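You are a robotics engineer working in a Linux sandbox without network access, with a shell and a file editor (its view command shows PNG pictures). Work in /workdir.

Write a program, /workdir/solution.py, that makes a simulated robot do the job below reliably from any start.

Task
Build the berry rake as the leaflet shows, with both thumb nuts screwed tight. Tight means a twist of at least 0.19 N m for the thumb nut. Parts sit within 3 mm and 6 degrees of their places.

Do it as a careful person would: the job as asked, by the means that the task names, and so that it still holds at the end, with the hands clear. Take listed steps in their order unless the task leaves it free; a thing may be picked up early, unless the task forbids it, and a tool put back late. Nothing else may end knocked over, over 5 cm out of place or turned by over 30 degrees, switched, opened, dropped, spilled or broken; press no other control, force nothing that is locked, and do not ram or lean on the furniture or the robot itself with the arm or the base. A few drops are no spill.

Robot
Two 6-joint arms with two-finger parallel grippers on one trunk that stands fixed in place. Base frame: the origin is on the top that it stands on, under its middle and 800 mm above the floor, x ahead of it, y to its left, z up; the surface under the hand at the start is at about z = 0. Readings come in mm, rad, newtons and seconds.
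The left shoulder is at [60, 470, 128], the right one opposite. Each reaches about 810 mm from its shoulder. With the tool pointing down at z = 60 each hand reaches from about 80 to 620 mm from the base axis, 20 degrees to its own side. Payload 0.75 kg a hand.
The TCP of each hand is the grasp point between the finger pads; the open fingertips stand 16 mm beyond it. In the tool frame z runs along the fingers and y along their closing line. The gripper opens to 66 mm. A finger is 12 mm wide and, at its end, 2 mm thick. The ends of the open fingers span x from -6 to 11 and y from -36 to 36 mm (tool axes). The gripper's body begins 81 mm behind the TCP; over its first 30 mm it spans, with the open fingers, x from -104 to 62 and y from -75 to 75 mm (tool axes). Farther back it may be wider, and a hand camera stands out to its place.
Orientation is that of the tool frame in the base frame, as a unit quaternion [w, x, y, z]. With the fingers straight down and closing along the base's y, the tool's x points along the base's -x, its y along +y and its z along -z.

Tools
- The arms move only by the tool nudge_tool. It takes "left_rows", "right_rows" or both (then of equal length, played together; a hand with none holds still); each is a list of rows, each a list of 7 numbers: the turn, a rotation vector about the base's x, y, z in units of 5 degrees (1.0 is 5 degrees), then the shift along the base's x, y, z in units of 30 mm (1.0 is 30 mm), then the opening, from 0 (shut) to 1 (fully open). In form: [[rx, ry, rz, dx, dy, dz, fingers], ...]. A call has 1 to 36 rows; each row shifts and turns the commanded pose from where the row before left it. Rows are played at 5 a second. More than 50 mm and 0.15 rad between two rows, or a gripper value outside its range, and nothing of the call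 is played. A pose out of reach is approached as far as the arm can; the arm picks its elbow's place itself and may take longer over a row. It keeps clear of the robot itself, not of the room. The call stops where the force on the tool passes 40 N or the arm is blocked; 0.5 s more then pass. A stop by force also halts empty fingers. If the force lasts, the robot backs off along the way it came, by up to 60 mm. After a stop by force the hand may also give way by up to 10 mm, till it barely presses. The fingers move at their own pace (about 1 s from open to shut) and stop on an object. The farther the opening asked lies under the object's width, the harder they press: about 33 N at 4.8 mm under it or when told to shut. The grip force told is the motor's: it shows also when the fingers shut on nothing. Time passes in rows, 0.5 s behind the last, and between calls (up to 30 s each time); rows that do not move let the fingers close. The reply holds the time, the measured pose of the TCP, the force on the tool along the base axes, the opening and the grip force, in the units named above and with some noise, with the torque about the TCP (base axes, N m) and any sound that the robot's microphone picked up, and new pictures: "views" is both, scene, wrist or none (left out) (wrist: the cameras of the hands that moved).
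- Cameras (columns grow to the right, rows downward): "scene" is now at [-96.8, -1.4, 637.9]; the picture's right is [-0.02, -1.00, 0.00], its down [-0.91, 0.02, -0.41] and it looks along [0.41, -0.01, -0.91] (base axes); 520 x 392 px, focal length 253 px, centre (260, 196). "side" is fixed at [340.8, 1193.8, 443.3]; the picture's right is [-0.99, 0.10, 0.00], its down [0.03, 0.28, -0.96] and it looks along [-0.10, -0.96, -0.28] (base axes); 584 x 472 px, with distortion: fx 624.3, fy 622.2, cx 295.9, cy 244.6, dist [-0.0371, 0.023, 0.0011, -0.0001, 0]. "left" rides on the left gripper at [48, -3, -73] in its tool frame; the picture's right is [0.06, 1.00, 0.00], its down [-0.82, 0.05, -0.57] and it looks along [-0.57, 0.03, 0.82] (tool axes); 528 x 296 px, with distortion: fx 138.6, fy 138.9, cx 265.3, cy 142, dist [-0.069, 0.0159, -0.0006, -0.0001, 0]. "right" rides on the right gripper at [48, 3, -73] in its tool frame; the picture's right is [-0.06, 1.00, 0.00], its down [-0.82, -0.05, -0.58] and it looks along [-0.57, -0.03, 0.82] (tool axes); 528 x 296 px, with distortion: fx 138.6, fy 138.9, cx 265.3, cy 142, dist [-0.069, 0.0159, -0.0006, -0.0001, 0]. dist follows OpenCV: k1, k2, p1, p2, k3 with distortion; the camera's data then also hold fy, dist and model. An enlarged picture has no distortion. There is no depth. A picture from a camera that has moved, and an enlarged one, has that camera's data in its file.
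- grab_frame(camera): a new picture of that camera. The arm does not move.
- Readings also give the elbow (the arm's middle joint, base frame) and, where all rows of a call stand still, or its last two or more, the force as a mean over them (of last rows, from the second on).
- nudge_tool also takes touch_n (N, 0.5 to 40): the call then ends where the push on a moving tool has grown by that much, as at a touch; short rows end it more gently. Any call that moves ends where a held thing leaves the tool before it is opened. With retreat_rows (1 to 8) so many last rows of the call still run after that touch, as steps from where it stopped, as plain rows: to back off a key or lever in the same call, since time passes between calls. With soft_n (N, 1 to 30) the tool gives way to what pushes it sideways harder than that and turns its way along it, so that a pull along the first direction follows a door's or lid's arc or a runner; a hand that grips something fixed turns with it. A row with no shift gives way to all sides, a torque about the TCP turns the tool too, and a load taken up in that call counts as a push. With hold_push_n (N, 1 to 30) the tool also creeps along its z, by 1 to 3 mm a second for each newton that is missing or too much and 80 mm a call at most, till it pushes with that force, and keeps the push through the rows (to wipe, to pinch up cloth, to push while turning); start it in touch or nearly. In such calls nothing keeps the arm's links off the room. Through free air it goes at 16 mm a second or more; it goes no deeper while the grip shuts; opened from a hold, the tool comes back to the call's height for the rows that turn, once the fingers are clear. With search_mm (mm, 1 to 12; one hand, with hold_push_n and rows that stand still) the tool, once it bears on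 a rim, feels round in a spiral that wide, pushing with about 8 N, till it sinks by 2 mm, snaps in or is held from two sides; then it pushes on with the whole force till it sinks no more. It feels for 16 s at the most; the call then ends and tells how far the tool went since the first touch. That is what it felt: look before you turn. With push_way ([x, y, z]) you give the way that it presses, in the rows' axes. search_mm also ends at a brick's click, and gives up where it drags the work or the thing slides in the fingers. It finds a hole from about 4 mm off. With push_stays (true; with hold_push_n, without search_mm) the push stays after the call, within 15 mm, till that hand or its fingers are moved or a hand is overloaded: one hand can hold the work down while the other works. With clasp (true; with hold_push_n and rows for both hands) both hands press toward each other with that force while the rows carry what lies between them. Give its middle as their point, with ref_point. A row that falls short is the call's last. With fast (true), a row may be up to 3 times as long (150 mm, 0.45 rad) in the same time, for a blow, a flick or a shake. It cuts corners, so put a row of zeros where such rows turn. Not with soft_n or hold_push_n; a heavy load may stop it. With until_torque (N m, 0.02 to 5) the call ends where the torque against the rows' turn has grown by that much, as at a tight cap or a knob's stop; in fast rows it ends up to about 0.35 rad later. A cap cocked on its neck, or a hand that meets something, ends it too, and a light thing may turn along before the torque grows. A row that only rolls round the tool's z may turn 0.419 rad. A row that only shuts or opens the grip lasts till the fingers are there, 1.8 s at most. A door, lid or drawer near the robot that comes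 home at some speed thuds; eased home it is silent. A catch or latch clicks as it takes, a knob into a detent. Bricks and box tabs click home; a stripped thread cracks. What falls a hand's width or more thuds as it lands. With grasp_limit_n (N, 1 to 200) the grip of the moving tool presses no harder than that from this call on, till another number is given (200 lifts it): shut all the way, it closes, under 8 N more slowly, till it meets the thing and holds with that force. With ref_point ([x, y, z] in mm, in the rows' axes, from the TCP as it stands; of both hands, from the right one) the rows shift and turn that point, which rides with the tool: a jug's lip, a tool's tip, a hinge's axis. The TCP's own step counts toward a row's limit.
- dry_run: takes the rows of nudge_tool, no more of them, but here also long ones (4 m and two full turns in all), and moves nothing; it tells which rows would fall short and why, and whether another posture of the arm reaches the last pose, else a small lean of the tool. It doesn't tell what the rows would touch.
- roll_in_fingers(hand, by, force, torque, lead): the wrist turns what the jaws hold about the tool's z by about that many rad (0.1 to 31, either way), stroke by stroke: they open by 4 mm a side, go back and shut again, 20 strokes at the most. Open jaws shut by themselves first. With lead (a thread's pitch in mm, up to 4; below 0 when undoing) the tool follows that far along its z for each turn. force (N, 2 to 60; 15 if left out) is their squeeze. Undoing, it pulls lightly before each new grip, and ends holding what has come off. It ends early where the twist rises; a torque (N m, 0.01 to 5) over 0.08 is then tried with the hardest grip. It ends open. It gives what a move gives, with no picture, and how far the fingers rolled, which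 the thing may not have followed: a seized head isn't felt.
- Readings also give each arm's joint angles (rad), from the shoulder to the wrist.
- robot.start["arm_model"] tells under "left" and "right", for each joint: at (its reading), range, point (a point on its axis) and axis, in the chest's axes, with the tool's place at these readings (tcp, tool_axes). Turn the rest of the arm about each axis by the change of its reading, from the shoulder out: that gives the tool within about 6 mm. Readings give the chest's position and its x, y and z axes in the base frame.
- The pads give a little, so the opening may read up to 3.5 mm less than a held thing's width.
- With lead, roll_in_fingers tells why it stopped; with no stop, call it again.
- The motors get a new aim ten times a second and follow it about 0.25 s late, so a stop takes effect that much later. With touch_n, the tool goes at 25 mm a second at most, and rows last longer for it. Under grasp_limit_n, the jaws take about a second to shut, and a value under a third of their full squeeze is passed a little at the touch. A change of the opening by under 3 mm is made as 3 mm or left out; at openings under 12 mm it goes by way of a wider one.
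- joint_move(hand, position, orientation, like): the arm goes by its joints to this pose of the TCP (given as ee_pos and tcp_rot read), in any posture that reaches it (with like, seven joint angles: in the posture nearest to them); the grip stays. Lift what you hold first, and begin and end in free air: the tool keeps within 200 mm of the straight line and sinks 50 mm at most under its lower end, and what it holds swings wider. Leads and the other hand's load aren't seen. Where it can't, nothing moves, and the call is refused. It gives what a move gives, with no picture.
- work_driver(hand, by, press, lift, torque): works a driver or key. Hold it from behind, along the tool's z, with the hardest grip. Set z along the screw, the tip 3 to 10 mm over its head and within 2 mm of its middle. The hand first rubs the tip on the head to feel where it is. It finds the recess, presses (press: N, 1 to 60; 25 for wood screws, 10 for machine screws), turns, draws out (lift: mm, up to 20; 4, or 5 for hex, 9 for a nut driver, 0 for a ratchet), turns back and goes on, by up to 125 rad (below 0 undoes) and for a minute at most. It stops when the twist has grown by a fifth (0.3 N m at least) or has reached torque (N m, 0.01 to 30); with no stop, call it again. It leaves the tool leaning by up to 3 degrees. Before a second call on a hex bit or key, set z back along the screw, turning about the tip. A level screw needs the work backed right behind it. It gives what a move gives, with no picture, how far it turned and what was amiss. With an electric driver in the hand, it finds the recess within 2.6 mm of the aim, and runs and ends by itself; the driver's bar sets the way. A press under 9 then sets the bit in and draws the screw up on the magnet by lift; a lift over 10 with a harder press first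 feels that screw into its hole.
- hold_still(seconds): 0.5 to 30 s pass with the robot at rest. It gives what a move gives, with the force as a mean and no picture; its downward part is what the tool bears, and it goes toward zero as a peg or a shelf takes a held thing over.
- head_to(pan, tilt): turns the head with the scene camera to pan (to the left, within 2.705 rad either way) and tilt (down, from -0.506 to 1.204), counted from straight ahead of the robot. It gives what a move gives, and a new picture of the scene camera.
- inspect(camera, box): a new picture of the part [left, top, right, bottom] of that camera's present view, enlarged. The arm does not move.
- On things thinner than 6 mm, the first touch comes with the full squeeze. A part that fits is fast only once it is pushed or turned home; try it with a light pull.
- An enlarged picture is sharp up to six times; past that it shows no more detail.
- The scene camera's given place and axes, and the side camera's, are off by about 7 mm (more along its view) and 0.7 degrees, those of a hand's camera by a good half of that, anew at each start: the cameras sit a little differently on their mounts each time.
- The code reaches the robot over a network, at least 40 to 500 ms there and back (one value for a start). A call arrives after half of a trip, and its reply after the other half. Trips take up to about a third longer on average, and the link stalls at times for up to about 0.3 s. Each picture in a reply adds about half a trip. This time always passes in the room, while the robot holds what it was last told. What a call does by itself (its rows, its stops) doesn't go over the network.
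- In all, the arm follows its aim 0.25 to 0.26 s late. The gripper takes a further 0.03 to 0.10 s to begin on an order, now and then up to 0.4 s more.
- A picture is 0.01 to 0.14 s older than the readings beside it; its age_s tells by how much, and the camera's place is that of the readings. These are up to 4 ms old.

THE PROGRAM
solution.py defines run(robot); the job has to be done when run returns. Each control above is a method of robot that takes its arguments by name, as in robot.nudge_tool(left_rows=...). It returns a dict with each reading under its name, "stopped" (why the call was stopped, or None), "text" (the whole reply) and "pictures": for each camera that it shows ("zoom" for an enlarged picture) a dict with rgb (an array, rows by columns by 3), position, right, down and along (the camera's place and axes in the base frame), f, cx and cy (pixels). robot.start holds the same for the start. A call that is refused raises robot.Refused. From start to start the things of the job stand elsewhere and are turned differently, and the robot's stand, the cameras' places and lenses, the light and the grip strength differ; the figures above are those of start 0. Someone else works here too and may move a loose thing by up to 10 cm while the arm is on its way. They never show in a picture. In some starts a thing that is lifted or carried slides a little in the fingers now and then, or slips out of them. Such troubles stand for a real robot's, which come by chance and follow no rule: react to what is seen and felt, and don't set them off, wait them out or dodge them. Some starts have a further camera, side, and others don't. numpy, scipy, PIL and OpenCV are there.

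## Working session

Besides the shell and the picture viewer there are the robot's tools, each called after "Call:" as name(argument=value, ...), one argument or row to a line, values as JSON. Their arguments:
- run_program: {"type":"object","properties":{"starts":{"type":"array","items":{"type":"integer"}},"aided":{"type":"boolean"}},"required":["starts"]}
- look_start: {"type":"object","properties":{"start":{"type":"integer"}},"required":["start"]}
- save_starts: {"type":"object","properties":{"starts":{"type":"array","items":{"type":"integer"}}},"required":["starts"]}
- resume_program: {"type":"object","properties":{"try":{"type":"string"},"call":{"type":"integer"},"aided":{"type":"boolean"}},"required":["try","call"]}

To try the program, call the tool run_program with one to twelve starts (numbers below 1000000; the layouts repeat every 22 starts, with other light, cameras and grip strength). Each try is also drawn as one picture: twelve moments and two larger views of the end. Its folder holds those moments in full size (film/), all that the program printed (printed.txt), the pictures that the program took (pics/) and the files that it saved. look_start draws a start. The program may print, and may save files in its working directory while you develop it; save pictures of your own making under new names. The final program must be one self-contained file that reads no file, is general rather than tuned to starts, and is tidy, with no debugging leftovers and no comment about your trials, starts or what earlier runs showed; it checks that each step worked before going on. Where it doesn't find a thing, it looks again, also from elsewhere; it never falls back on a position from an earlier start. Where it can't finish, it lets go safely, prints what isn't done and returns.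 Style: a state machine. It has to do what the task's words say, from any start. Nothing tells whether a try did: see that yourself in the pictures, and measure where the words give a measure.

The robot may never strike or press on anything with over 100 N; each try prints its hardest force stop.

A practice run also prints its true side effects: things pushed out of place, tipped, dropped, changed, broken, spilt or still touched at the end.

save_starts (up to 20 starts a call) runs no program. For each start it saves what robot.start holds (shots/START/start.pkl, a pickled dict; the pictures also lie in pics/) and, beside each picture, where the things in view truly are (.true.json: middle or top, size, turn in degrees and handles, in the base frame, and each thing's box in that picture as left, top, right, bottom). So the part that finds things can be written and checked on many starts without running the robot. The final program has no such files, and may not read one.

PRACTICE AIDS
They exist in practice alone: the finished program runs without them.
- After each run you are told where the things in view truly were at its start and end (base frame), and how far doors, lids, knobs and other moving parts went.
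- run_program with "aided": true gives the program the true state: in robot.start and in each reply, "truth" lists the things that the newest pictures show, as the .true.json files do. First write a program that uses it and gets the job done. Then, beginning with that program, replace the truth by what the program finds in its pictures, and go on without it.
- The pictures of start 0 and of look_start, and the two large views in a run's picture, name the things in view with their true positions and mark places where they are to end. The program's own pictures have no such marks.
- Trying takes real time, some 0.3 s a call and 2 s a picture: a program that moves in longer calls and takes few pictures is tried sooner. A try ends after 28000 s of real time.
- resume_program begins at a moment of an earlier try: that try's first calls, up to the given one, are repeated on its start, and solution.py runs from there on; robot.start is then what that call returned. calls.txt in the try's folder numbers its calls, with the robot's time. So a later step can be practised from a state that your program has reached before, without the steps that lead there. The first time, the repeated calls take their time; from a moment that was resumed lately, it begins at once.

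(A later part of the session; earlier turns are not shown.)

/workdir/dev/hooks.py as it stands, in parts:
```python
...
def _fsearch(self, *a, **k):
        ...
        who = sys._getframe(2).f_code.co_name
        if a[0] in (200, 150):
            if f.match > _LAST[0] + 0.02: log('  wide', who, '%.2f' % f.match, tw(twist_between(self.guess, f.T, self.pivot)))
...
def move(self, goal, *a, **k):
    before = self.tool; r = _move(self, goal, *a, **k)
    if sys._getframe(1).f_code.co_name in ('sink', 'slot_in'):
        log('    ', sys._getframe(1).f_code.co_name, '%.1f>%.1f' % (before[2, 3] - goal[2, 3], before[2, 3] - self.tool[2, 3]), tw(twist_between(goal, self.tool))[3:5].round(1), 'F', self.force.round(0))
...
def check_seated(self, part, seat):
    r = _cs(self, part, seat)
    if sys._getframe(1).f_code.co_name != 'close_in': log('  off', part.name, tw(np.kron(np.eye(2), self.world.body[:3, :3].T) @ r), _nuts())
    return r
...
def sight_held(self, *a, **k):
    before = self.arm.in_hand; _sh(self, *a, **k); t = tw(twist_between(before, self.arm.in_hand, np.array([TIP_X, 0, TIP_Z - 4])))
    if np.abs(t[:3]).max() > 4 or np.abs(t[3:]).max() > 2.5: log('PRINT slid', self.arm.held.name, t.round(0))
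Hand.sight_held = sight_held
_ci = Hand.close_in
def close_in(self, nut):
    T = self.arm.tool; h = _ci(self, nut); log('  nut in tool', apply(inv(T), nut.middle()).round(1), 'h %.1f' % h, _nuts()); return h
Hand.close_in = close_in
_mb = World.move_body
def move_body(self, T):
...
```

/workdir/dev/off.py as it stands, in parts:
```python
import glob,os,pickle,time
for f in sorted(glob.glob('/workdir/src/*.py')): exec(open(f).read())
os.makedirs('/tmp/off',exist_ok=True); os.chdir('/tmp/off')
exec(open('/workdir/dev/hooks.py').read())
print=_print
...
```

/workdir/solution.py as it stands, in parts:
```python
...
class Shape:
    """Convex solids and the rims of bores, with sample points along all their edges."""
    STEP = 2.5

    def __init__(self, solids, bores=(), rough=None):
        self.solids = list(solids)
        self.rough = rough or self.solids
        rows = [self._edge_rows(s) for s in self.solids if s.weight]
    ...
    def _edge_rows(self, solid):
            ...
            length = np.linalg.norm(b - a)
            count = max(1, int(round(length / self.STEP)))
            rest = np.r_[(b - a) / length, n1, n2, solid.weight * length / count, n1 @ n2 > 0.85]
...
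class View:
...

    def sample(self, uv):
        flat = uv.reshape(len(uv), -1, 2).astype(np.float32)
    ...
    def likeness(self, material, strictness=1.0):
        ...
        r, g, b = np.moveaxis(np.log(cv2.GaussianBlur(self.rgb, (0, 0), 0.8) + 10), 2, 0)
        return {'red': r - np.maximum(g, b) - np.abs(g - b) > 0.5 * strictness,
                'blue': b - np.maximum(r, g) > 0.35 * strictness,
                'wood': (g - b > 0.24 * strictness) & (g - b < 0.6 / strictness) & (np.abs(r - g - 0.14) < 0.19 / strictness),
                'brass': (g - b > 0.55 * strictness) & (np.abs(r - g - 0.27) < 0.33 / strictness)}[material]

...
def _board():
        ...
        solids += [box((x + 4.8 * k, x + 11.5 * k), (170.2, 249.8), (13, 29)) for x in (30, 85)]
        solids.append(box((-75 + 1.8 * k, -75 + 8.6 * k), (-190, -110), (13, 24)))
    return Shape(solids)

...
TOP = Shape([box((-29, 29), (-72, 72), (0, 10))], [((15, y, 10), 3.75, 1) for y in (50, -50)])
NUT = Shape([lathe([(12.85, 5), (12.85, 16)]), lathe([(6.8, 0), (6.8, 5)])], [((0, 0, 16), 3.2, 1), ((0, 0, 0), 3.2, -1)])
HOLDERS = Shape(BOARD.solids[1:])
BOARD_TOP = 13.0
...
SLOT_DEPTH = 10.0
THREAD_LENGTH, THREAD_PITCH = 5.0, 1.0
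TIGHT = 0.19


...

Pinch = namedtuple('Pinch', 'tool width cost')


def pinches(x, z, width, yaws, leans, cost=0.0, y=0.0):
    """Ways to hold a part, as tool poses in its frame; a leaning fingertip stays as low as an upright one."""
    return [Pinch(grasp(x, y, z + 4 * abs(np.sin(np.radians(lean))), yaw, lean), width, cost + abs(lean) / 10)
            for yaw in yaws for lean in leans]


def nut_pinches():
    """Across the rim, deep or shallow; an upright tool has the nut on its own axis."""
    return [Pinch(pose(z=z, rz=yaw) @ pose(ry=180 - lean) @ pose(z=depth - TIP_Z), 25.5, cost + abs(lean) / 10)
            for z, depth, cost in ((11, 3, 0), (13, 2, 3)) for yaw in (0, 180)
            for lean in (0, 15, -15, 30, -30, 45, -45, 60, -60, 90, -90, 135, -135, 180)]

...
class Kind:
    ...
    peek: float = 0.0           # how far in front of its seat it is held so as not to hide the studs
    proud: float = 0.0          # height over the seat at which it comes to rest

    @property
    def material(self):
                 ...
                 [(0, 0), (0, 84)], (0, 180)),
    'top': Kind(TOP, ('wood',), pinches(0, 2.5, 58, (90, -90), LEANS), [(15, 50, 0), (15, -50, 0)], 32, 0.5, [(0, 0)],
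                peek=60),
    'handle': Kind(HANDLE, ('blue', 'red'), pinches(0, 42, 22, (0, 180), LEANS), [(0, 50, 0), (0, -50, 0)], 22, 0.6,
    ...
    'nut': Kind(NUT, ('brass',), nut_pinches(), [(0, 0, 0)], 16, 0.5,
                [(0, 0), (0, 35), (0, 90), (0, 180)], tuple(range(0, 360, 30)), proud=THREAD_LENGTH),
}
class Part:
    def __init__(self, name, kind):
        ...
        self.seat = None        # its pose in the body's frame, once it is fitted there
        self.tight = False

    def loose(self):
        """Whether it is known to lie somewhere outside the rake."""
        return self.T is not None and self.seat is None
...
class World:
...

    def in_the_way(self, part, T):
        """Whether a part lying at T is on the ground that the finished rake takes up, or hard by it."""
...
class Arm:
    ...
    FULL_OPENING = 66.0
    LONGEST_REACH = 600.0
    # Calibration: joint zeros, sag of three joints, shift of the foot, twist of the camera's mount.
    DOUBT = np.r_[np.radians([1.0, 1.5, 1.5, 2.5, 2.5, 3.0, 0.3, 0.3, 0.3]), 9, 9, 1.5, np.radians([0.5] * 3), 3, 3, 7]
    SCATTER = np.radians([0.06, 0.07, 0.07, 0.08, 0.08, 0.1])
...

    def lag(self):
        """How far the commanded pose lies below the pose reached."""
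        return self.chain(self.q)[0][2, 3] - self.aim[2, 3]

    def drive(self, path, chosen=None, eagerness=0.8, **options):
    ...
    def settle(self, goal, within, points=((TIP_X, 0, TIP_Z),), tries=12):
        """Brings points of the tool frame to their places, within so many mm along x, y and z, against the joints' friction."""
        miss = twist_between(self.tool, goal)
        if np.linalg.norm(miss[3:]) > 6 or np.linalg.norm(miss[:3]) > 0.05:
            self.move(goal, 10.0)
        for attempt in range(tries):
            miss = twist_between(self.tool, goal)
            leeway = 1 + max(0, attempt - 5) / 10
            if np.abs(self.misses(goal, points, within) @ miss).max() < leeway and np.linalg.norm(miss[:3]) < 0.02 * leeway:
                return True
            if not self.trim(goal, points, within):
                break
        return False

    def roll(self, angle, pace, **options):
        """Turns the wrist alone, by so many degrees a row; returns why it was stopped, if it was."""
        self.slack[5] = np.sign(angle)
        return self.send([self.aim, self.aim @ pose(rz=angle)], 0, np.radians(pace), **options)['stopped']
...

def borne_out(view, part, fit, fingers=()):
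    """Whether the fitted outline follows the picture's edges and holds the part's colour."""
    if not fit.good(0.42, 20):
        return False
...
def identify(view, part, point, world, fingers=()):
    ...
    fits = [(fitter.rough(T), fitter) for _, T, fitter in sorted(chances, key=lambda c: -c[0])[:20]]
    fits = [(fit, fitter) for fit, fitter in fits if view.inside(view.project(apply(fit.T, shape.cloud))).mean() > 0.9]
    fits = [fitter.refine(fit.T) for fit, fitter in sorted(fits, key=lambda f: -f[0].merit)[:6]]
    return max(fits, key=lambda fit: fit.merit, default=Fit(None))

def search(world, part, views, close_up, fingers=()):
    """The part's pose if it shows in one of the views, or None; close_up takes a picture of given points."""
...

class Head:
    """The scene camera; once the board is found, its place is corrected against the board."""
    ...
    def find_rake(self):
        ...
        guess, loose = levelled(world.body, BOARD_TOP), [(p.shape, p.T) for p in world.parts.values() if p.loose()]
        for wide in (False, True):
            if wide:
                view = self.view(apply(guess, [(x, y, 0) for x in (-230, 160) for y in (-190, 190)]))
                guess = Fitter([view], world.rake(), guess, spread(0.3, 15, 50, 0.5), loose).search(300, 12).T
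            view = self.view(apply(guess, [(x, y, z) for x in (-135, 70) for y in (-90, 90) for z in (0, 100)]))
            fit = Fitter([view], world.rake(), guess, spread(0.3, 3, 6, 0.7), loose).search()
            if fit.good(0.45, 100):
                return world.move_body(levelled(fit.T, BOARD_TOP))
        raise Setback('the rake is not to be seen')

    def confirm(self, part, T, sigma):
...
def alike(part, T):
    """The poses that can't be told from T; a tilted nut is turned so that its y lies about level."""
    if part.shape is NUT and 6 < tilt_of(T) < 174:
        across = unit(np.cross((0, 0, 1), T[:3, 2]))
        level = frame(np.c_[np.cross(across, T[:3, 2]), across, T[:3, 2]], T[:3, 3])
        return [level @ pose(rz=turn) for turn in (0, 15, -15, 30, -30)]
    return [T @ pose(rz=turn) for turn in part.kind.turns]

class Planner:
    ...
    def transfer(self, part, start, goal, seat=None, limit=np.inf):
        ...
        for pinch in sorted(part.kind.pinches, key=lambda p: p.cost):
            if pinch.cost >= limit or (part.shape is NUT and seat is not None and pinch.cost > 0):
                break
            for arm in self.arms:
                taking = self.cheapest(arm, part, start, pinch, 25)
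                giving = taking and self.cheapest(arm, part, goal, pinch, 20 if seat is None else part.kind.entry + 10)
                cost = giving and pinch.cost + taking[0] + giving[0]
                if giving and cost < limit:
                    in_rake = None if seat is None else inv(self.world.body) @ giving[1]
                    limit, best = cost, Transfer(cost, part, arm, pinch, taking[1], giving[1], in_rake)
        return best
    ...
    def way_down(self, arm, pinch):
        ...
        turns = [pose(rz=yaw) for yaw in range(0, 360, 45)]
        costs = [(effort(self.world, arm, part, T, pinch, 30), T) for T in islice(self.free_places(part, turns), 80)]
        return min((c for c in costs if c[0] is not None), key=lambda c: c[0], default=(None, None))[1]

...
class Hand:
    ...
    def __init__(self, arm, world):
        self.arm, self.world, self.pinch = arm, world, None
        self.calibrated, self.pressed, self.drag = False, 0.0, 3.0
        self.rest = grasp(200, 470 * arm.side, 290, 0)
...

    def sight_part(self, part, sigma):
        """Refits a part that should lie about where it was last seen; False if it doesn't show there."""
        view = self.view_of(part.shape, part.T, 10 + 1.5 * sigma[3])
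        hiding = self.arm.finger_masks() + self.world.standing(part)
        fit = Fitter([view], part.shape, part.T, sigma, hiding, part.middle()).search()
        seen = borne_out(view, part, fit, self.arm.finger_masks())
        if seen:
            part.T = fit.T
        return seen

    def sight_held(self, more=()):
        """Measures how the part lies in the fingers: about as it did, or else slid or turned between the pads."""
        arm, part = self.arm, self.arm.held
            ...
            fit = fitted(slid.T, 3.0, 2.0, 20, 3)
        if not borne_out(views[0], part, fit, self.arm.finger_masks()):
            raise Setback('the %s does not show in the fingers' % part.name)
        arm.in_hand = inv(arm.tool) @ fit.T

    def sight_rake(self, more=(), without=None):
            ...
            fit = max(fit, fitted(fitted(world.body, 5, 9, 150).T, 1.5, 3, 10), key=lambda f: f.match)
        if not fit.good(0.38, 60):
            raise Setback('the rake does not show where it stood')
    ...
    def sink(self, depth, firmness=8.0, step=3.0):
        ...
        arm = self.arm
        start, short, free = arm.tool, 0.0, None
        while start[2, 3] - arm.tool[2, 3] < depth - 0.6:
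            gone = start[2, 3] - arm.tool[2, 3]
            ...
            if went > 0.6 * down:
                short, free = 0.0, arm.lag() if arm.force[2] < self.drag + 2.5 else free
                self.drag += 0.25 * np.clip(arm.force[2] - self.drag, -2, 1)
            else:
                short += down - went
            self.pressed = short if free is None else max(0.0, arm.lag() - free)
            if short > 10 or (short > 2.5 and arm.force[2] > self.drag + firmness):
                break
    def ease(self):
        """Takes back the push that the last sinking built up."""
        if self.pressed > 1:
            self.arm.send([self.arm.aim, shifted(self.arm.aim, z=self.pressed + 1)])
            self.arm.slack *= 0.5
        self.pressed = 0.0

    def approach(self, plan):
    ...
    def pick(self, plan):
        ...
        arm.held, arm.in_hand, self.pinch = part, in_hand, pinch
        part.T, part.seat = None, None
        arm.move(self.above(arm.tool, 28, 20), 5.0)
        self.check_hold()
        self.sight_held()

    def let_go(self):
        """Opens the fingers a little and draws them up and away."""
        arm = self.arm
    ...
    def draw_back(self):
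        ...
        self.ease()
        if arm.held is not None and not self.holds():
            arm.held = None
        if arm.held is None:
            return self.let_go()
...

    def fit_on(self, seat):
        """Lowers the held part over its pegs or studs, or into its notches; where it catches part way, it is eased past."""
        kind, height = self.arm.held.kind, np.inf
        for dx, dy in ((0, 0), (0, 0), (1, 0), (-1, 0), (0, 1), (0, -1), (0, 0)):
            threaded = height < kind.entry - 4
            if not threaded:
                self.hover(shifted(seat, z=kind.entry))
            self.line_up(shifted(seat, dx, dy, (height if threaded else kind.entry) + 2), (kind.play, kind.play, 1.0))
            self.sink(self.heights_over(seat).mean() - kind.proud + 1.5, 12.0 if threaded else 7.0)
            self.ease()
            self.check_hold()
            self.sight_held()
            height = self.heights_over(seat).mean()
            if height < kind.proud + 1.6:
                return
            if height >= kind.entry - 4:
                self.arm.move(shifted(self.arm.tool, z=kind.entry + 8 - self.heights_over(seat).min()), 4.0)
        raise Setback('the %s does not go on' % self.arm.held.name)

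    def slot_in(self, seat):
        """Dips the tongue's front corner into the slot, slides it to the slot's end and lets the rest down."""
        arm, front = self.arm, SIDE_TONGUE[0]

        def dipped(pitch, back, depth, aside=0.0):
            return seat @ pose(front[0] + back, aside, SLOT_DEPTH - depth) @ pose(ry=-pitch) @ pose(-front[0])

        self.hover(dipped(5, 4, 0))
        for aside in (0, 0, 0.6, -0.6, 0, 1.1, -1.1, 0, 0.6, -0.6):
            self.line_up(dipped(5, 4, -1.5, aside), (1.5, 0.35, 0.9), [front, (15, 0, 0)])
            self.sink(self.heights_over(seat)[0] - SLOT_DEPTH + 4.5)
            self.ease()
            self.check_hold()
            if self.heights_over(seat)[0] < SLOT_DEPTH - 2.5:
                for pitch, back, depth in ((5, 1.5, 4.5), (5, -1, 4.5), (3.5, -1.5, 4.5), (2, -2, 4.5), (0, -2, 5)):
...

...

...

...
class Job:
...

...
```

```bash
cd /workdir && mkdir -p old && cp -r src old/src_024 && cat > /tmp/ed.py <<'EOF'
import re
def sub(path, old, new, count=1):
    s=open(path).read()
    assert s.count(old)>=1, (path, old)
    assert count!=1 or s.count(old)==1, ('many', path, old)
    open(path,'w').write(s.replace(old,new))
EOF
cat > /tmp/e1.py <<'EOF'
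exec(open('/tmp/ed.py').read())
G,V,P,K,A,H,L,D,J=['/workdir/src/'+n+'.py' for n in '10_geom 20_vision 25_parts 30_kinds 40_arm 50_head 60_plan 70_hand 80_job'.split()]
# shapes
sub(G,'''    STEP = 2.5

    def __init__(self, solids, bores=(), rough=None):
        self.solids = list(solids)
''','''
    def __init__(self, solids, bores=(), rough=None, step=2.5):
        self.solids, self.step = list(solids), step
''')
sub(G,'length / self.STEP','length / self.step')
sub(P,'''        solids.append(box((-75 + 1.8 * k, -75 + 8.6 * k), (-190, -110), (13, 24)))
''','''        solids += [box((-75 + 1.8 * k, -75 + 8.6 * k), (-190, -110), (13, 24)),
                   box((41, 89), (-172 + 33 * k, -172 + 40 * k), (13, 23)),
                   rod((48 + 50 * k, -300, 13), (48 + 50 * k, -300, 22), 2.5, weight=0)]
''')
sub(P,'''NUT = Shape([lathe([(12.85, 5), (12.85, 16)]), lathe([(6.8, 0), (6.8, 5)])], [((0, 0, 16), 3.2, 1), ((0, 0, 0), 3.2, -1)])
''','''NUT = Shape([lathe([(13, 5), (13, 16)], pose(rz=15), 12), lathe([(7, 0), (7, 5)], pose(rz=15), 12)],
            [((0, 0, 16), 3.2, 1), ((0, 0, 0), 3.2, -1)], step=1.0)
''')
sub(P,'THREAD_LENGTH, THREAD_PITCH = 5.0, 1.0\n','THREAD_LENGTH, THREAD_PITCH = 5.0, 1.0\nNUT_FACET = 30\n')
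# kinds
sub(K,'''Pinch = namedtuple('Pinch', 'tool width cost')


def pinches(x, z, width, yaws, leans, cost=0.0, y=0.0):
    """Ways to hold a part, as tool poses in its frame; a leaning fingertip stays as low as an upright one."""
    return [Pinch(grasp(x, y, z + 4 * abs(np.sin(np.radians(lean))), yaw, lean), width, cost + abs(lean) / 10)
            for yaw in yaws for lean in leans]


def nut_pinches():
    """Across the rim, deep or shallow; an upright tool has the nut on its own axis."""
    return [Pinch(pose(z=z, rz=yaw) @ pose(ry=180 - lean) @ pose(z=depth - TIP_Z), 25.5, cost + abs(lean) / 10)
            for z, depth, cost in ((11, 3, 0), (13, 2, 3)) for yaw in (0, 180)
''','''# Fingertips that reach under a part let it go from a little way up: the gap.
Pinch = namedtuple('Pinch', 'tool width cost gap', defaults=[0.0])


def pinches(x, z, width, yaws, leans, cost=0.0, y=0.0, gap=0.0):
    """Ways to hold a part, as tool poses in its frame; a leaning fingertip stays as low as an upright one."""
    return [Pinch(grasp(x, y, z + 4 * abs(np.sin(np.radians(lean))), yaw, lean), width, cost + abs(lean) / 10, gap)
            for yaw in yaws for lean in leans]


def nut_pinches():
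    """Across two flats of the rim, the deeper the better; an upright tool has the nut on its own axis."""
    return [Pinch(pose(z=z, rz=yaw) @ pose(ry=180 - lean) @ pose(z=depth - TIP_Z), 25.5, cost + abs(lean) / 10)
            for z, depth, cost in ((11, 7.5, 0), (11, 3, 6), (13, 2, 9)) for yaw in (0, 180)
''')
sub(K,'''    proud: float = 0.0          # height over the seat at which it comes to rest
''','''    proud: float = 0.0          # height over the seat at which it comes to rest
    spin: float = 0.0           # how far it may be turned about its z without that showing from afar
''')
sub(K,'''    'top': Kind(TOP, ('wood',), pinches(0, 2.5, 58, (90, -90), LEANS), [(15, 50, 0), (15, -50, 0)], 32, 0.5, [(0, 0)],
                peek=60),''','''    'top': Kind(TOP, ('wood',), pinches(0, -4, 58, (90, -90), LEANS, gap=6.0) + pinches(0, 2.5, 58, (90, -90), LEANS, 4.0),
                [(15, 50, 0), (15, -50, 0)], 32, 0.5, [(0, 0)], peek=60),''')
sub(K,'''tuple(range(0, 360, 30)), proud=THREAD_LENGTH),''','''tuple(range(0, 360, NUT_FACET)), proud=THREAD_LENGTH, spin=10.0),''')
sub(K,'''        self.tight = False

''','''        self.tight = False
        self.leads = []         # where it may have come to lie after it left the fingers

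''')
sub(K,'''    def in_the_way(self, part, T):''','''    def landing(self, part, T):
        """The pose T, lowered till the part meets something."""
        while self.clearance(apply(T, part.shape.cloud), part) > 2:
            T = shifted(T, z=-2)
        return T

    def in_the_way(self, part, T):''')
# arm
sub(A,'''    def lag(self):
        """How far the commanded pose lies below the pose reached."""
        return self.chain(self.q)[0][2, 3] - self.aim[2, 3]
''','''    def bias(self):
        """How far each joint's aim leads it beyond what friction takes up: its sag, and any push on the tool."""
        T, J, _ = self.chain(self.q)
        return np.linalg.lstsq(J, twist_between(T, self.aim), rcond=None)[0] - self.slack * self._play()

    def relax(self, bias):
        """Takes back the push that has built up since the bias was this; friction keeps the arm where it is."""
        self.slack = np.zeros(6)
        self.send([self.aim, self.chain(self.q + bias)[0]])
''')
sub(A,'''        miss = twist_between(self.tool, goal)
        if np.linalg.norm(miss[3:]) > 6 or np.linalg.norm(miss[:3]) > 0.05:
            self.move(goal, 10.0)
        for attempt in range(tries):
''','''        miss = twist_between(self.tool, goal)
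        if np.linalg.norm(miss[3:]) > 6 or np.linalg.norm(miss[:3]) > 0.05:
            self.move(goal, 10.0)
        free = self.bias()
        for attempt in range(tries):
''')
sub(A,'''            if not self.trim(goal, points, within):
                break
        return False
''','''            if not self.trim(goal, points, within):
                break
            if np.linalg.norm(self.chain(self.q)[1][3:] @ (self.bias() - free)) > self.BLOCKED:
                self.relax(free)
                break
        return False
''')
sub(A,'''    LONGEST_REACH = 600.0
''','''    LONGEST_REACH = 600.0
    BLOCKED = 9.0               # mm by which the aim runs ahead of a tool that has met something
''')
# finding
sub(V,'''        return {'red': r''','''        glare = (self.rgb[:, :, 0] > 240) & (g - b > 0.24 * strictness)
        return {'red': r''')
sub(V,'''(np.abs(r - g - 0.27) < 0.33 / strictness)}[material]''','''(np.abs(r - g - 0.27) < 0.33 / strictness) | glare}[material]''')
sub(H,'''def borne_out(view, part, fit, fingers=()):
    """Whether the fitted outline follows the picture's edges and holds the part's colour."""
    if not fit.good(0.42, 20):''','''def borne_out(view, part, fit, fingers=(), match=0.42):
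    """Whether the fitted outline follows the picture's edges and holds the part's colour."""
    if not fit.good(match, 20):''')
sub(H,'''    fits = [(fit, fitter) for fit, fitter in fits if view.inside(view.project(apply(fit.T, shape.cloud))).mean() > 0.9]
''','''    fits = [(fit, fitter) for fit, fitter in fits if view.holds(shape, fit.T)]
''')
sub(V,'''    def sample(self, uv):''','''    def holds(self, shape, T):
        return self.inside(self.project(apply(T, shape.cloud))).mean() > 0.9

    def sample(self, uv):''')
s=open(H).read(); a=s.index('def search(world'); b=s.index('class Head')
open(H,'w').write(s[:a]+'''def follow(view, part, lead, world, fingers=()):
    """Fits a part that fell at a pose and may have slid or tipped from there."""
    def fitted(T, sigma, tries, keep):
        return Fitter([view], part.shape, T, sigma, others, apply(T, part.shape.middle)).search(tries, keep)

    others, close = world.standing(part) + list(fingers), spread(2, 2, 2, 2)
    fits = [fitted(T, close, 30, 3) for T in (lead, fitted(lead, spread(14, 14, 18, 10), 400, 14).T)]
    return max((fit for fit in fits if view.holds(part.shape, fit.T)), key=lambda fit: fit.match, default=Fit(None))


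def search(world, part, views, close_up, fingers=()):
    """The part's pose if it shows where it fell or in one of the views, or None; close_up takes a picture of given points."""
    found = sorted((patch for view in views for patch in patches(view, part, world, fingers)), key=lambda f: f[0])
    places = [(apply(lead, part.shape.middle), lead) for lead in part.leads] + [(point, None) for _, point in found[:6]]
    reach, best = 0.65 * np.linalg.norm(part.shape.high - part.shape.low), Fit(None)
    for point, lead in places:
        view = close_up(point + reach * np.array([(1, 1, 0), (1, -1, 0), (-1, 1, 0), (-1, -1, 0)]))
        fit = identify(view, part, point, world, fingers) if lead is None else follow(view, part, lead, world, fingers)
        if fit.match > best.match and borne_out(view, part, fit, fingers):
            best = fit
        if best.match > 0.6:
            break
    return best.T


'''+s[b:])
sub(H,'''        for wide in (False, True):
            if wide:
                view = self.view(apply(guess, [(x, y, 0) for x in (-230, 160) for y in (-190, 190)]))
                guess = Fitter([view], world.rake(), guess, spread(0.3, 15, 50, 0.5), loose).search(300, 12).T
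            view = self.view(apply(guess, [(x, y, z) for x in (-135, 70) for y in (-90, 90) for z in (0, 100)]))
            fit = Fitter([view], world.rake(), guess, spread(0.3, 3, 6, 0.7), loose).search()
            if fit.good(0.45, 100):
                return world.move_body(levelled(fit.T, BOARD_TOP))
        raise Setback('the rake is not to be seen')
''','''
        def near(T):
            view = self.view(apply(T, [(x, y, z) for x in (-135, 70) for y in (-90, 90) for z in (0, 100)]))
            return Fitter([view], world.rake(), T, spread(0.3, 3, 6, 0.7), loose).search()

        fit = near(guess)
        if not fit.good(0.48, 100):
            view = self.view(apply(guess, [(x, y, 0) for x in (-230, 160) for y in (-190, 190)]))
            wide = Fitter([view], world.rake(), guess, spread(0.3, 15, 50, 0.5), loose).search(300, 12)
            fit = max(fit, near(wide.T), key=lambda f: f.match)
        if not fit.good(0.35, 100):
            raise Setback('the rake is not to be seen')
        world.move_body(levelled(fit.T, BOARD_TOP))
''')
# planning
sub(L,'''    """The poses that can't be told from T; a tilted nut is turned so that its y lies about level."""
    if part.shape is NUT and 6 < tilt_of(T) < 174:
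        across = unit(np.cross((0, 0, 1), T[:3, 2]))
        level = frame(np.c_[np.cross(across, T[:3, 2]), across, T[:3, 2]], T[:3, 3])
        return [level @ pose(rz=turn) for turn in (0, 15, -15, 30, -30)]
''','''    """The poses that can't be told from T."""
''')
sub(L,'''            if pinch.cost >= limit or (part.shape is NUT and seat is not None and pinch.cost > 0):
                break
            for arm in self.arms:
                taking = self.cheapest(arm, part, start, pinch, 25)
                giving = taking and self.cheapest(arm, part, goal, pinch, 20 if seat is None else part.kind.entry + 10)
                cost = giving and pinch.cost + taking[0] + giving[0]
                if giving and cost < limit:
                    in_rake = None if seat is None else inv(self.world.body) @ giving[1]
''','''            if pinch.cost >= limit or (part.shape is NUT and seat is not None and tilt_of(pinch.tool) < 175):
                continue
            lift = 20 if seat is None else part.kind.entry + 10 - pinch.gap
            for arm in self.arms:
                taking = self.cheapest(arm, part, start, pinch, 25)
                giving = taking and self.cheapest(arm, part, shifted(goal, z=pinch.gap), pinch, lift)
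                cost = giving and pinch.cost + taking[0] + giving[0]
                if giving and cost < limit:
                    in_rake = None if seat is None else inv(self.world.body) @ shifted(giving[1], z=-pinch.gap)
''')
sub(L,'''        costs = [(effort(self.world, arm, part, T, pinch, 30), T) for T in islice(self.free_places(part, turns), 80)]
''','''        places = [shifted(T, z=pinch.gap) for T in islice(self.free_places(part, turns), 80)]
        costs = [(effort(self.world, arm, part, T, pinch, 30), T) for T in places]
''')
# hand
sub(D,"self.calibrated, self.pressed, self.drag = False, 0.0, 3.0","self.calibrated, self.drag = False, 3.0\n        self.free = None            # the arm's bias before it began to press")
sub(D,'''        fit = Fitter([view], part.shape, part.T, sigma, hiding, part.middle()).search()
        seen = borne_out(view, part, fit, self.arm.finger_masks())
        if seen:
            part.T = fit.T
        return seen

    def sight_held(self, more=()):
''','''        sigma = np.maximum(sigma, spread(0, part.kind.spin, 0, 0))
        fit = Fitter([view], part.shape, part.T, sigma, hiding, part.middle(), part.T).search()
        seen = borne_out(view, part, fit, self.arm.finger_masks(), 0.38)
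        if seen:
            part.T = fit.T
        return seen

    def sight_held(self, more=(), needed=True):
''')
sub(D,'''    def sight_part(self, part, sigma):
        """Refits a part that should lie about where it was last seen; False if it doesn't show there."""
        view = self.view_of(part.shape, part.T, 10 + 1.5 * sigma[3])
''','''    def sight_part(self, part, sigma, view=None):
        """Refits a part that should lie about where it was last seen; False if it doesn't show there."""
        view = view or self.view_of(part.shape, part.T, 10 + 1.5 * sigma[3])
''')
sub(D,'''        if not borne_out(views[0], part, fit, self.arm.finger_masks()):
            raise Setback('the %s does not show in the fingers' % part.name)
        arm.in_hand = inv(arm.tool) @ fit.T
''','''        seen = borne_out(views[0], part, fit, arm.finger_masks(), 0.33)
        if seen:
            arm.in_hand = inv(arm.tool) @ fit.T
        elif needed:
            raise Setback('the %s does not show in the fingers' % part.name)
        return seen
''')
sub(D,"if not fit.good(0.38, 60):","if not fit.good(0.33, 60):")
sub(D,'''        start, short, free = arm.tool, 0.0, None
''','''        start, short = arm.tool, 0.0
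        self.free = arm.bias() if self.free is None else self.free
''')
sub(D,'''                short, free = 0.0, arm.lag() if arm.force[2] < self.drag + 2.5 else free
''','''                short, self.free = 0.0, arm.bias() if arm.force[2] < self.drag + 2.5 else self.free
''')
sub(D,'''            self.pressed = short if free is None else max(0.0, arm.lag() - free)
''','')
sub(D,'''        """Takes back the push that the last sinking built up."""
        if self.pressed > 1:
            self.arm.send([self.arm.aim, shifted(self.arm.aim, z=self.pressed + 1)])
            self.arm.slack *= 0.5
        self.pressed = 0.0
''','''        """Stops pressing, without lifting."""
        free, self.free = self.free, None
        if free is not None:
            self.arm.relax(free)
''')
sub(D,'''        part.T, part.seat = None, None
        arm.move(self.above(arm.tool, 28, 20), 5.0)
''','''        part.T, part.seat, part.leads = None, None, []
        arm.move(self.above(arm.tool, max(28, part.kind.entry + 4), 20), 5.0)
''')
sub(D,'''        if arm.held is not None and not self.holds():
            arm.held = None
''','''        if arm.held is not None and not self.holds():
            arm.held.leads, arm.held = [self.world.landing(arm.held, arm.tool @ arm.in_hand)], None
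''')
sub(D,'''        self.sight_held()
        arm.settle(shifted(place, z=6) @ inv(arm.in_hand), (3, 3, 1.5), tries=4)
        self.sink(self.lowest(arm.tool) + 1.5, 4.0)
''','''        self.sight_held(needed=False)
        arm.settle(shifted(place, z=6) @ inv(arm.in_hand), (3, 3, 1.5), tries=4)
        self.sink(self.lowest(arm.tool) - self.pinch.gap + 1.5, 4.0)
''')
sub(D,'''            self.sink(self.heights_over(seat).mean() - kind.proud + 1.5, 12.0 if threaded else 7.0)
''','''            self.sink(self.heights_over(seat).mean() - max(kind.proud - 1.5, gap or -np.inf), 12.0 if threaded else 7.0)
''')
s=open(D).read(); a=s.index('    def fit_on('); b=s.index('    def slot_in(')
s=s[:a]+'''    def fit_on(self, seat):
        """Lowers the held part over its pegs or studs, or into its notches; where it catches part way, it is eased past."""
        kind, height = self.arm.held.kind, np.inf
        low = self.pinch.gap or kind.proud - 1.5
        for dx, dy in ((0, 0), (0, 0), (1, 0), (-1, 0), (0, 1), (0, -1), (0, 0)):
            threaded = height < kind.entry - 4
            if not threaded:
                self.hover(shifted(seat, z=kind.entry))
            self.line_up(shifted(seat, dx, dy, (height if threaded else kind.entry) + 2), (kind.play, kind.play, 1.0))
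            self.sink(self.heights_over(seat).mean() - low, 12.0 if threaded else 7.0)
            self.ease()
            self.check_hold()
            self.sight_held()
            height = self.heights_over(seat).mean()
            if height < low + 3.2:
                return
            if height >= kind.entry - 4:
                self.arm.move(shifted(self.arm.tool, z=kind.entry + 8 - self.heights_over(seat).min()), 4.0)
        raise Setback('the %s does not go on' % self.arm.held.name)

'''+s[b:]
a=s.index('    def slot_in('); 
s=s[:a]+'''    def slot_in(self, seat):
        """Dips the tongue's front corner into the slot, slides it to the slot's end and lets the rest down."""
        arm, front = self.arm, SIDE_TONGUE[0]

        def dipped(pitch, back, depth, aside=0.0):
            return seat @ pose(front[0] + back, aside, SLOT_DEPTH - depth) @ pose(ry=-pitch) @ pose(-front[0])

        def behind():
            return apply(inv(seat), self.held_points(front))[0] - front[0]

        def let_down(aside):
            self.free = arm.bias()
            for pitch, back in ((5, 1.5), (5, -1), (3.5, -1.5), (2, -2), (0, -2)):
                arm.move(self.holding_at(dipped(pitch, min(back, behind() - 0.6), 4.5, aside)))
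            for _ in range(3):
                self.sink(self.heights_over(seat).mean() + 0.3)
                self.ease()
                if self.heights_over(seat).mean() < 2.5:
                    break
                arm.move(self.holding_at(dipped(0, behind() - 1.5, SLOT_DEPTH - 1 - self.heights_over(seat)[0], aside)))

        self.hover(dipped(5, 4, 0))
        for aside in (0, 0, 0.6, -0.6, 0, 1.1, -1.1, 0, 0.6, -0.6):
            self.line_up(dipped(5, 4, -1.5, aside), (1.5, 0.35, 0.9), [front, (15, 0, 0)])
            self.sink(self.heights_over(seat)[0] - SLOT_DEPTH + 4.5)
            self.ease()
            self.check_hold()
            if self.heights_over(seat)[0] < SLOT_DEPTH - 2.5:
                let_down(aside)
                self.sight_held()
                if self.heights_over(seat).max() < 3.5:
                    return
            arm.move(shifted(arm.tool, z=SLOT_DEPTH + 4 - self.heights_over(seat).min()), 4.0)
            self.sight_both()
        raise Setback('the %s does not go in' % arm.held.name)

    def check_seated(self, part, seat):
        """Looks at a part just fitted; returns the twist by which it is off its seat."""
        part.T = self.world.body @ seat
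        view = self.view_of(part.shape, part.T)
        self.sight_rake([view], part)
        part.T = self.world.body @ seat
        if not self.sight_part(part, spread(2, 1.5, 1.5, 3), view):
            raise Setback('the %s does not show in its seat' % part.name)
        return twist_between(self.world.body @ seat, part.T, part.middle())

    # ---- screwing

    def nut_grip(self, seat, height):
        """The tool's pose in the middle of a stroke, round a nut that far over its seat; None if out of reach."""
        for yaw in (-90 * self.arm.side, 90 * self.arm.side):
            middle = self.world.body @ pose(*seat[:3, 3], rz=yaw) @ pose(z=6.5 + 0.8 * height + TIP_Z, ry=180)
            if all(self.arm.solve(shifted(middle, z=up) @ pose(rz=end)) is not None for up, end in ((0, 32), (22, -32))):
                return middle
        return None

    def go_over_nut(self, nut):
        self.arm.order = self.ROUND_NUT
        self.travel(self.above(self.nut_grip(nut.seat, THREAD_LENGTH), 30, 18))

    def sight_nut(self, nut):
        """Looks at a nut on its stud; returns its height over the seat and the tool's pose for turning it."""
        off = self.check_seated(nut, nut.seat)
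        if np.hypot(*off[3:5]) > 2.5 or not -2 < off[5] < THREAD_LENGTH + 2.5:
            raise Setback('the %s is not on its stud' % nut.name)
        height = float(np.clip(off[5], 0, THREAD_LENGTH))
        tool = self.nut_grip(nut.seat, height)
        if tool is None:
            raise Setback('the %s has gone out of reach' % nut.name)
        return height, shifted(tool, *off[3:5])

    def surround(self, tool):
        """Brings the open fingers round the nut; with its joints left slack, the hand doesn't creep during the strokes."""
        arm, tip = self.arm, [(0, 0, TIP_Z)]
        arm.roll_freely(np.degrees(turn_vector(inv(arm.tool) @ tool)[2]))
        if arm.tool[2, 3] > tool[2, 3] + 10:
            arm.settle(shifted(tool, z=15), (1, 1, 2), tip)
        if np.abs(apply(arm.tool, tip) - apply(tool, tip)).max() > 1.8:
            arm.settle(tool, (1.2, 1.2, 1.2), tip, 6)
            arm.relax(arm.bias())

    def stroke(self, tool, sweep, pace, torque, press=0.0):
        """Turns the nut clockwise once, from this pose of the tool on; True where the torque ends it."""
        arm = self.arm
        self.surround(tool)
        free = arm.bias()
        if abs(arm.grip(0) - self.ON_NUT) > 1.6:
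            raise Setback('the fingers shut to %.1f mm on the nut' % arm.opening)
        if press:
            self.sink(4, press, 1.5)
        stopped = arm.roll(sweep, pace, until_torque=torque)
        if press or stopped:
            self.free = free
            self.ease()
        arm.grip(self.ROUND_NUT)
        if stopped and 'torque' not in stopped:
            raise Setback('the wrist was stopped: %s' % stopped)
        return bool(stopped)

    def run_down(self, nut):
        """Screws the nut down till it bears, looking after each turn; the loose rake doesn't yet turn with it."""
        for _ in range(int(THREAD_LENGTH / THREAD_PITCH) + 5):
            height, tool = self.sight_nut(nut)
            low = height < 1.5 * THREAD_PITCH
            pace, torque = (6.1, 0.08) if low else (15.1, 0.12)
            if any(self.stroke(tool @ pose(rz=-30), 60, pace, torque) for _ in range(6)) and low:
                return
        raise Setback('the %s does not come to bear' % nut.name)

    def tighten(self, nut, stops):
        """Presses the rake onto the board and turns the nut by two flats till the full torque has ended so many strokes."""
        for _ in range(16):
            _, tool = self.sight_nut(nut)
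            start = yaw_of(inv(tool) @ nut.T) % NUT_FACET - 30
            stops -= self.stroke(tool @ pose(rz=start), 30, 3.0, TIGHT + 0.03, 6.0)
            if not stops:
                return
        raise Setback('the %s does not come tight' % nut.name)
'''
open(D,'w').write(s)
# job
sub(J,'''        if not self.hand.approach(self.transfer):
            return State.PLAN
''','''        if not self.hand.approach(self.transfer):
            return State.PLAN
        if self.fell_into_seat():
            return State.CHOOSE
''')
sub(J,'''        part, seat = self.transfer.part, self.transfer.seat
        off = self.hand.check_seated(part, shifted(seat, z=part.kind.proud))
        distance, turn = np.linalg.norm(off[3:]), np.degrees(np.linalg.norm(off[:3]))
        print('the %s sits %.1f mm and %.1f degrees off its place' % (part.name, distance, turn))
        if distance > 2.5 or turn > (8 if part.shape is NUT else 4):
            raise Setback('the %s is not home' % part.name)
        part.seat = seat
        return State.CHOOSE
''','''        if not self.is_home(self.transfer.part, self.transfer.seat):
            raise Setback('the %s is not home' % self.transfer.part.name)
        return State.CHOOSE
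''')
sub(J,'''    # ---- the states
''','''    def is_home(self, part, seat):
        """Looks whether the part sits at this seat, and notes it if it does."""
        off = self.hand.check_seated(part, shifted(seat, z=part.kind.proud))
        distance = np.linalg.norm(off[3:])
        turn, most = (tilt_of(part.T), 8) if part.shape is NUT else (np.degrees(np.linalg.norm(off[:3])), 4)
        print('the %s sits %.1f mm and %.1f degrees off its place' % (part.name, distance, turn))
        if distance < 2.5 and turn < most:
            part.seat = seat
        return part.seat is not None

    def fell_into_seat(self):
        """Whether the part that is about to be picked up already sits where it is to go."""
        part, seat = self.transfer.part, self.transfer.seat
        if seat is None or part.seat is not None:
            return False
        lying = inv(self.world.body) @ part.T
        seat = min(alike(part, seat), key=lambda like: np.linalg.norm(turn_vector(lying @ inv(like))))
        off = twist_between(shifted(seat, z=part.kind.proud), lying, apply(seat, part.shape.middle))
        return np.linalg.norm(off[3:]) < 5 and np.linalg.norm(off[:3]) < 0.3 and self.is_home(part, seat)

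    # ---- the states
''')
sub(J,'''        if self.transfer is None or self.hand.arm.held is None:
            return State.CHOOSE
        self.hand.sight_held()
        if sum(plan is self.transfer for plan in self.failed) % 2 == 0 or not self.hand.can_set(self.transfer.goal, 20):
            return State.REGRIP
''','''        if self.transfer is None:
            return State.CHOOSE
        if self.hand.arm.held is None:
            self.add_leads(self.transfer)
            return State.CHOOSE
        again = sum(plan is self.transfer for plan in self.failed) % 2
        if not (self.hand.sight_held(needed=False) and again and self.hand.can_set(self.transfer.goal, 20)):
            return State.REGRIP
''')
sub(J,'''    def is_home(self, part, seat):''','''    def add_leads(self, plan):
        """A part that fell right over the place that it came from or was going to may be lying there."""
        part = plan.part
        if len(part.leads) == 1:
            places = [plan.start] + ([] if plan.seat is None else [self.world.body @ shifted(plan.seat, z=part.kind.proud)])
            part.leads[:0] = [T for T in places if np.linalg.norm(T[:2, 3] - part.leads[0][:2, 3]) < 15]

    def is_home(self, part, seat):''')
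EOF
python3 /tmp/e1.py && ./build.sh && python3 -c "
exec(open('/workdir/solution.py').read()); print(len(NUT.rows), len(NUT.cloud))"
```

```text
496 46
```

```bash
cd /workdir && cat > /tmp/e2.py <<'EOF'
exec(open('/tmp/ed.py').read())
H='/workdir/dev/hooks.py'
sub(H,'''_ci = Hand.close_in
def close_in(self, nut):
    T = self.arm.tool; h = _ci(self, nut); log('  nut in tool', apply(inv(T), nut.middle()).round(1), 'h %.1f' % h, _nuts()); return h
Hand.close_in = close_in
''','''_ci = Hand.sight_nut
def sight_nut(self, nut):
    T = self.arm.tool; h = _ci(self, nut); log('  nut in tool', apply(inv(T), nut.middle()).round(1), 'h %.1f' % h[0], 'yaw %.0f' % (yaw_of(inv(self.world.body) @ nut.T) % 30), _nuts(), [a % 30 for a in _nuts() or []]); return h
Hand.sight_nut = sight_nut
_rl = Arm.relax
def relax(self, bias):
    T = self.tool; b = self.bias(); _rl(self, bias); who = sys._getframe(1).f_code.co_name
    log('  relax', who, 'push', (self.chain(self.q)[1][3:] @ (b - bias)).round(1), 'moved', (self.tool - T)[:3, 3].round(1), 'F', self.force.round(0))
Arm.relax = relax
''')
sub(H,"!= 'close_in'","!= 'sight_nut'")
sub(H,"in ('sink', 'slot_in')","in ('sink', 'slot_in', 'let_down')")
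sub(H,"before = self.arm.in_hand; _sh(self, *a, **k); t =","before = self.arm.in_hand; r = _sh(self, *a, **k); t =")
sub(H,"log('PRINT slid', self.arm.held.name, t.round(0))\n","log('PRINT slid', self.arm.held.name, t.round(0))\n    return r\n")
sub(H,"if a[0] in (200, 150):","if a[0] in (200, 150, 400):")
EOF
python3 /tmp/e2.py && cat > /tmp/t.py <<'EOF'
exec(open('/workdir/dev/off.py').read())
import time
for d in sorted(glob.glob('/workdir/runs/024*')):
    sts=sorted(glob.glob(d+'/state_*.pkl'),key=lambda f:int(f.split('_')[-1][:-4]))
    out=[]
    for st in sts:
        s=pickle.load(open(st,'rb'))
        if s['state']=='pick' and s['number'] in (4,6,7) and s['number'] not in [o[0] for o in out]:
            job=offline(st); t=time.time()
            tr=job.planner().step([p for p in job.candidates() if p.T is not None], job.step.seat)
            out.append((s['number'], tr and '%s c%.1f p%.1f gap%.0f %s was %.1f %.0fs'%(tr.arm.name[0],tr.cost,tr.pinch.cost,tr.pinch.gap,'seat' if tr.seat is not None else 'STATION',s['transfer'][0],time.time()-t)))
    print(d[-2:],out,flush=True)
EOF
python3 /tmp/t.py
```

```text
44 [(4, 'r c3.8 p0.0 gap6 seat was 3.3 0s'), (6, 'r c6.6 p0.0 gap0 seat was 1.3 2s'), (7, 'l c7.8 p6.0 gap0 seat was 1.8 1s')]
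45 [(4, 'r c3.8 p0.0 gap6 seat was 3.3 0s'), (6, 'r c6.1 p6.0 gap0 seat was 0.1 1s'), (7, 'l c6.4 p6.0 gap0 STATION was 0.4 9s')]
46 [(4, 'r c3.8 p0.0 gap6 seat was 3.3 0s'), (6, 'l c5.7 p0.0 gap0 STATION was 0.0 13s'), (7, 'l c6.0 p6.0 gap0 STATION was 0.0 7s')]
47 [(4, 'r c3.8 p0.0 gap6 seat was 3.3 0s'), (6, 'l c6.0 p6.0 gap0 STATION was 0.0 13s'), (7, 'l c7.8 p6.0 gap0 seat was 1.8 1s')]
49 [(4, 'r c3.8 p0.0 gap6 seat was 3.3 0s'), (6, 'r c5.8 p0.0 gap0 seat was 0.2 1s'), (7, 'l c8.9 p6.0 gap0 STATION was 3.3 7s')]
50 [(4, 'r c3.8 p0.0 gap6 seat was 3.3 0s')]
51 [(4, 'r c3.8 p0.0 gap6 seat was 3.3 0s'), (6, 'r c7.7 p6.0 gap0 seat was 1.7 1s'), (7, 'l c6.0 p6.0 gap0 STATION was 0.0 11s')]
53 [(4, 'r c3.8 p0.0 gap6 seat was 3.3 0s'), (6, 'l c6.2 p6.0 gap0 STATION was 0.2 10s'), (7, 'l c13.4 p10.5 gap0 STATION was 6.5 8s')]
55 [(4, 'r c3.8 p0.0 gap6 seat was 3.3 0s'), (6, 'r c5.6 p0.0 gap0 seat was 0.0 0s'), (7, 'r c3.4 p0.0 gap0 seat was 0.0 0s')]
56 [(4, 'r c3.8 p0.0 gap6 seat was 3.3 0s'), (6, 'r c6.0 p6.0 gap0 seat was 0.0 1s'), (7, 'l c6.4 p6.0 gap0 STATION was 0.4 7s')]
57 [(4, 'r c3.8 p0.0 gap6 seat was 3.3 0s'), (6, 'r c6.0 p0.0 gap0 seat was 0.0 1s'), (7, 'l c6.0 p6.0 gap0 STATION was 0.0 7s')]
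61 [(4, 'r c3.8 p0.0 gap6 seat was 3.3 0s'), (6, 'r c6.0 p6.0 gap0 seat was 0.0 1s'), (7, 'l c6.0 p6.0 gap0 STATION was 0.0 8s')]
```

```bash
cd /workdir && sed -i 's/((11, 7.5, 0), (11, 3, 6), (13, 2, 9))/((11, 7.5, 0), (11, 3, 8), (13, 2, 10))/' src/30_kinds.py && python3 /tmp/t.py | cut -d'(' -f1,3- && ./build.sh dev/hooks.py
```

```text
44 [(6, 'r c6.6 p0.0 gap0 seat was 1.3 1s'), (7, 'l c8.0 p0.0 gap0 seat was 1.8 1s')]
45 [(6, 'r c6.6 p0.0 gap0 seat was 0.1 1s'), (7, 'l c6.8 p0.0 gap0 STATION was 0.4 8s')]
46 [(6, 'l c5.7 p0.0 gap0 STATION was 0.0 12s'), (7, 'l c6.7 p0.0 gap0 STATION was 0.0 6s')]
47 [(6, 'l c6.1 p0.0 gap0 STATION was 0.0 11s'), (7, 'l c8.1 p0.0 gap0 seat was 1.8 1s')]
49 [(6, 'r c5.8 p0.0 gap0 seat was 0.2 1s'), (7, 'l c10.9 p8.0 gap0 STATION was 3.3 6s')]
50 [
51 [(6, 'r c8.2 p0.0 gap0 seat was 1.7 1s'), (7, 'l c6.6 p0.0 gap0 STATION was 0.0 9s')]
53 [(6, 'l c7.1 p0.0 gap0 STATION was 0.2 9s'), (7, 'l c14.7 p14.5 gap0 STATION was 6.5 7s')]
55 [(6, 'r c5.6 p0.0 gap0 seat was 0.0 0s'), (7, 'r c3.4 p0.0 gap0 seat was 0.0 0s')]
56 [(6, 'r c7.2 p0.0 gap0 seat was 0.0 1s'), (7, 'l c7.1 p0.0 gap0 STATION was 0.4 6s')]
57 [(6, 'r c6.0 p0.0 gap0 seat was 0.0 1s'), (7, 'l c6.7 p0.0 gap0 STATION was 0.0 6s')]
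61 [(6, 'r c6.3 p0.0 gap0 seat was 0.0 1s'), (7, 'l c6.6 p0.0 gap0 STATION was 0.0 7s')]
```

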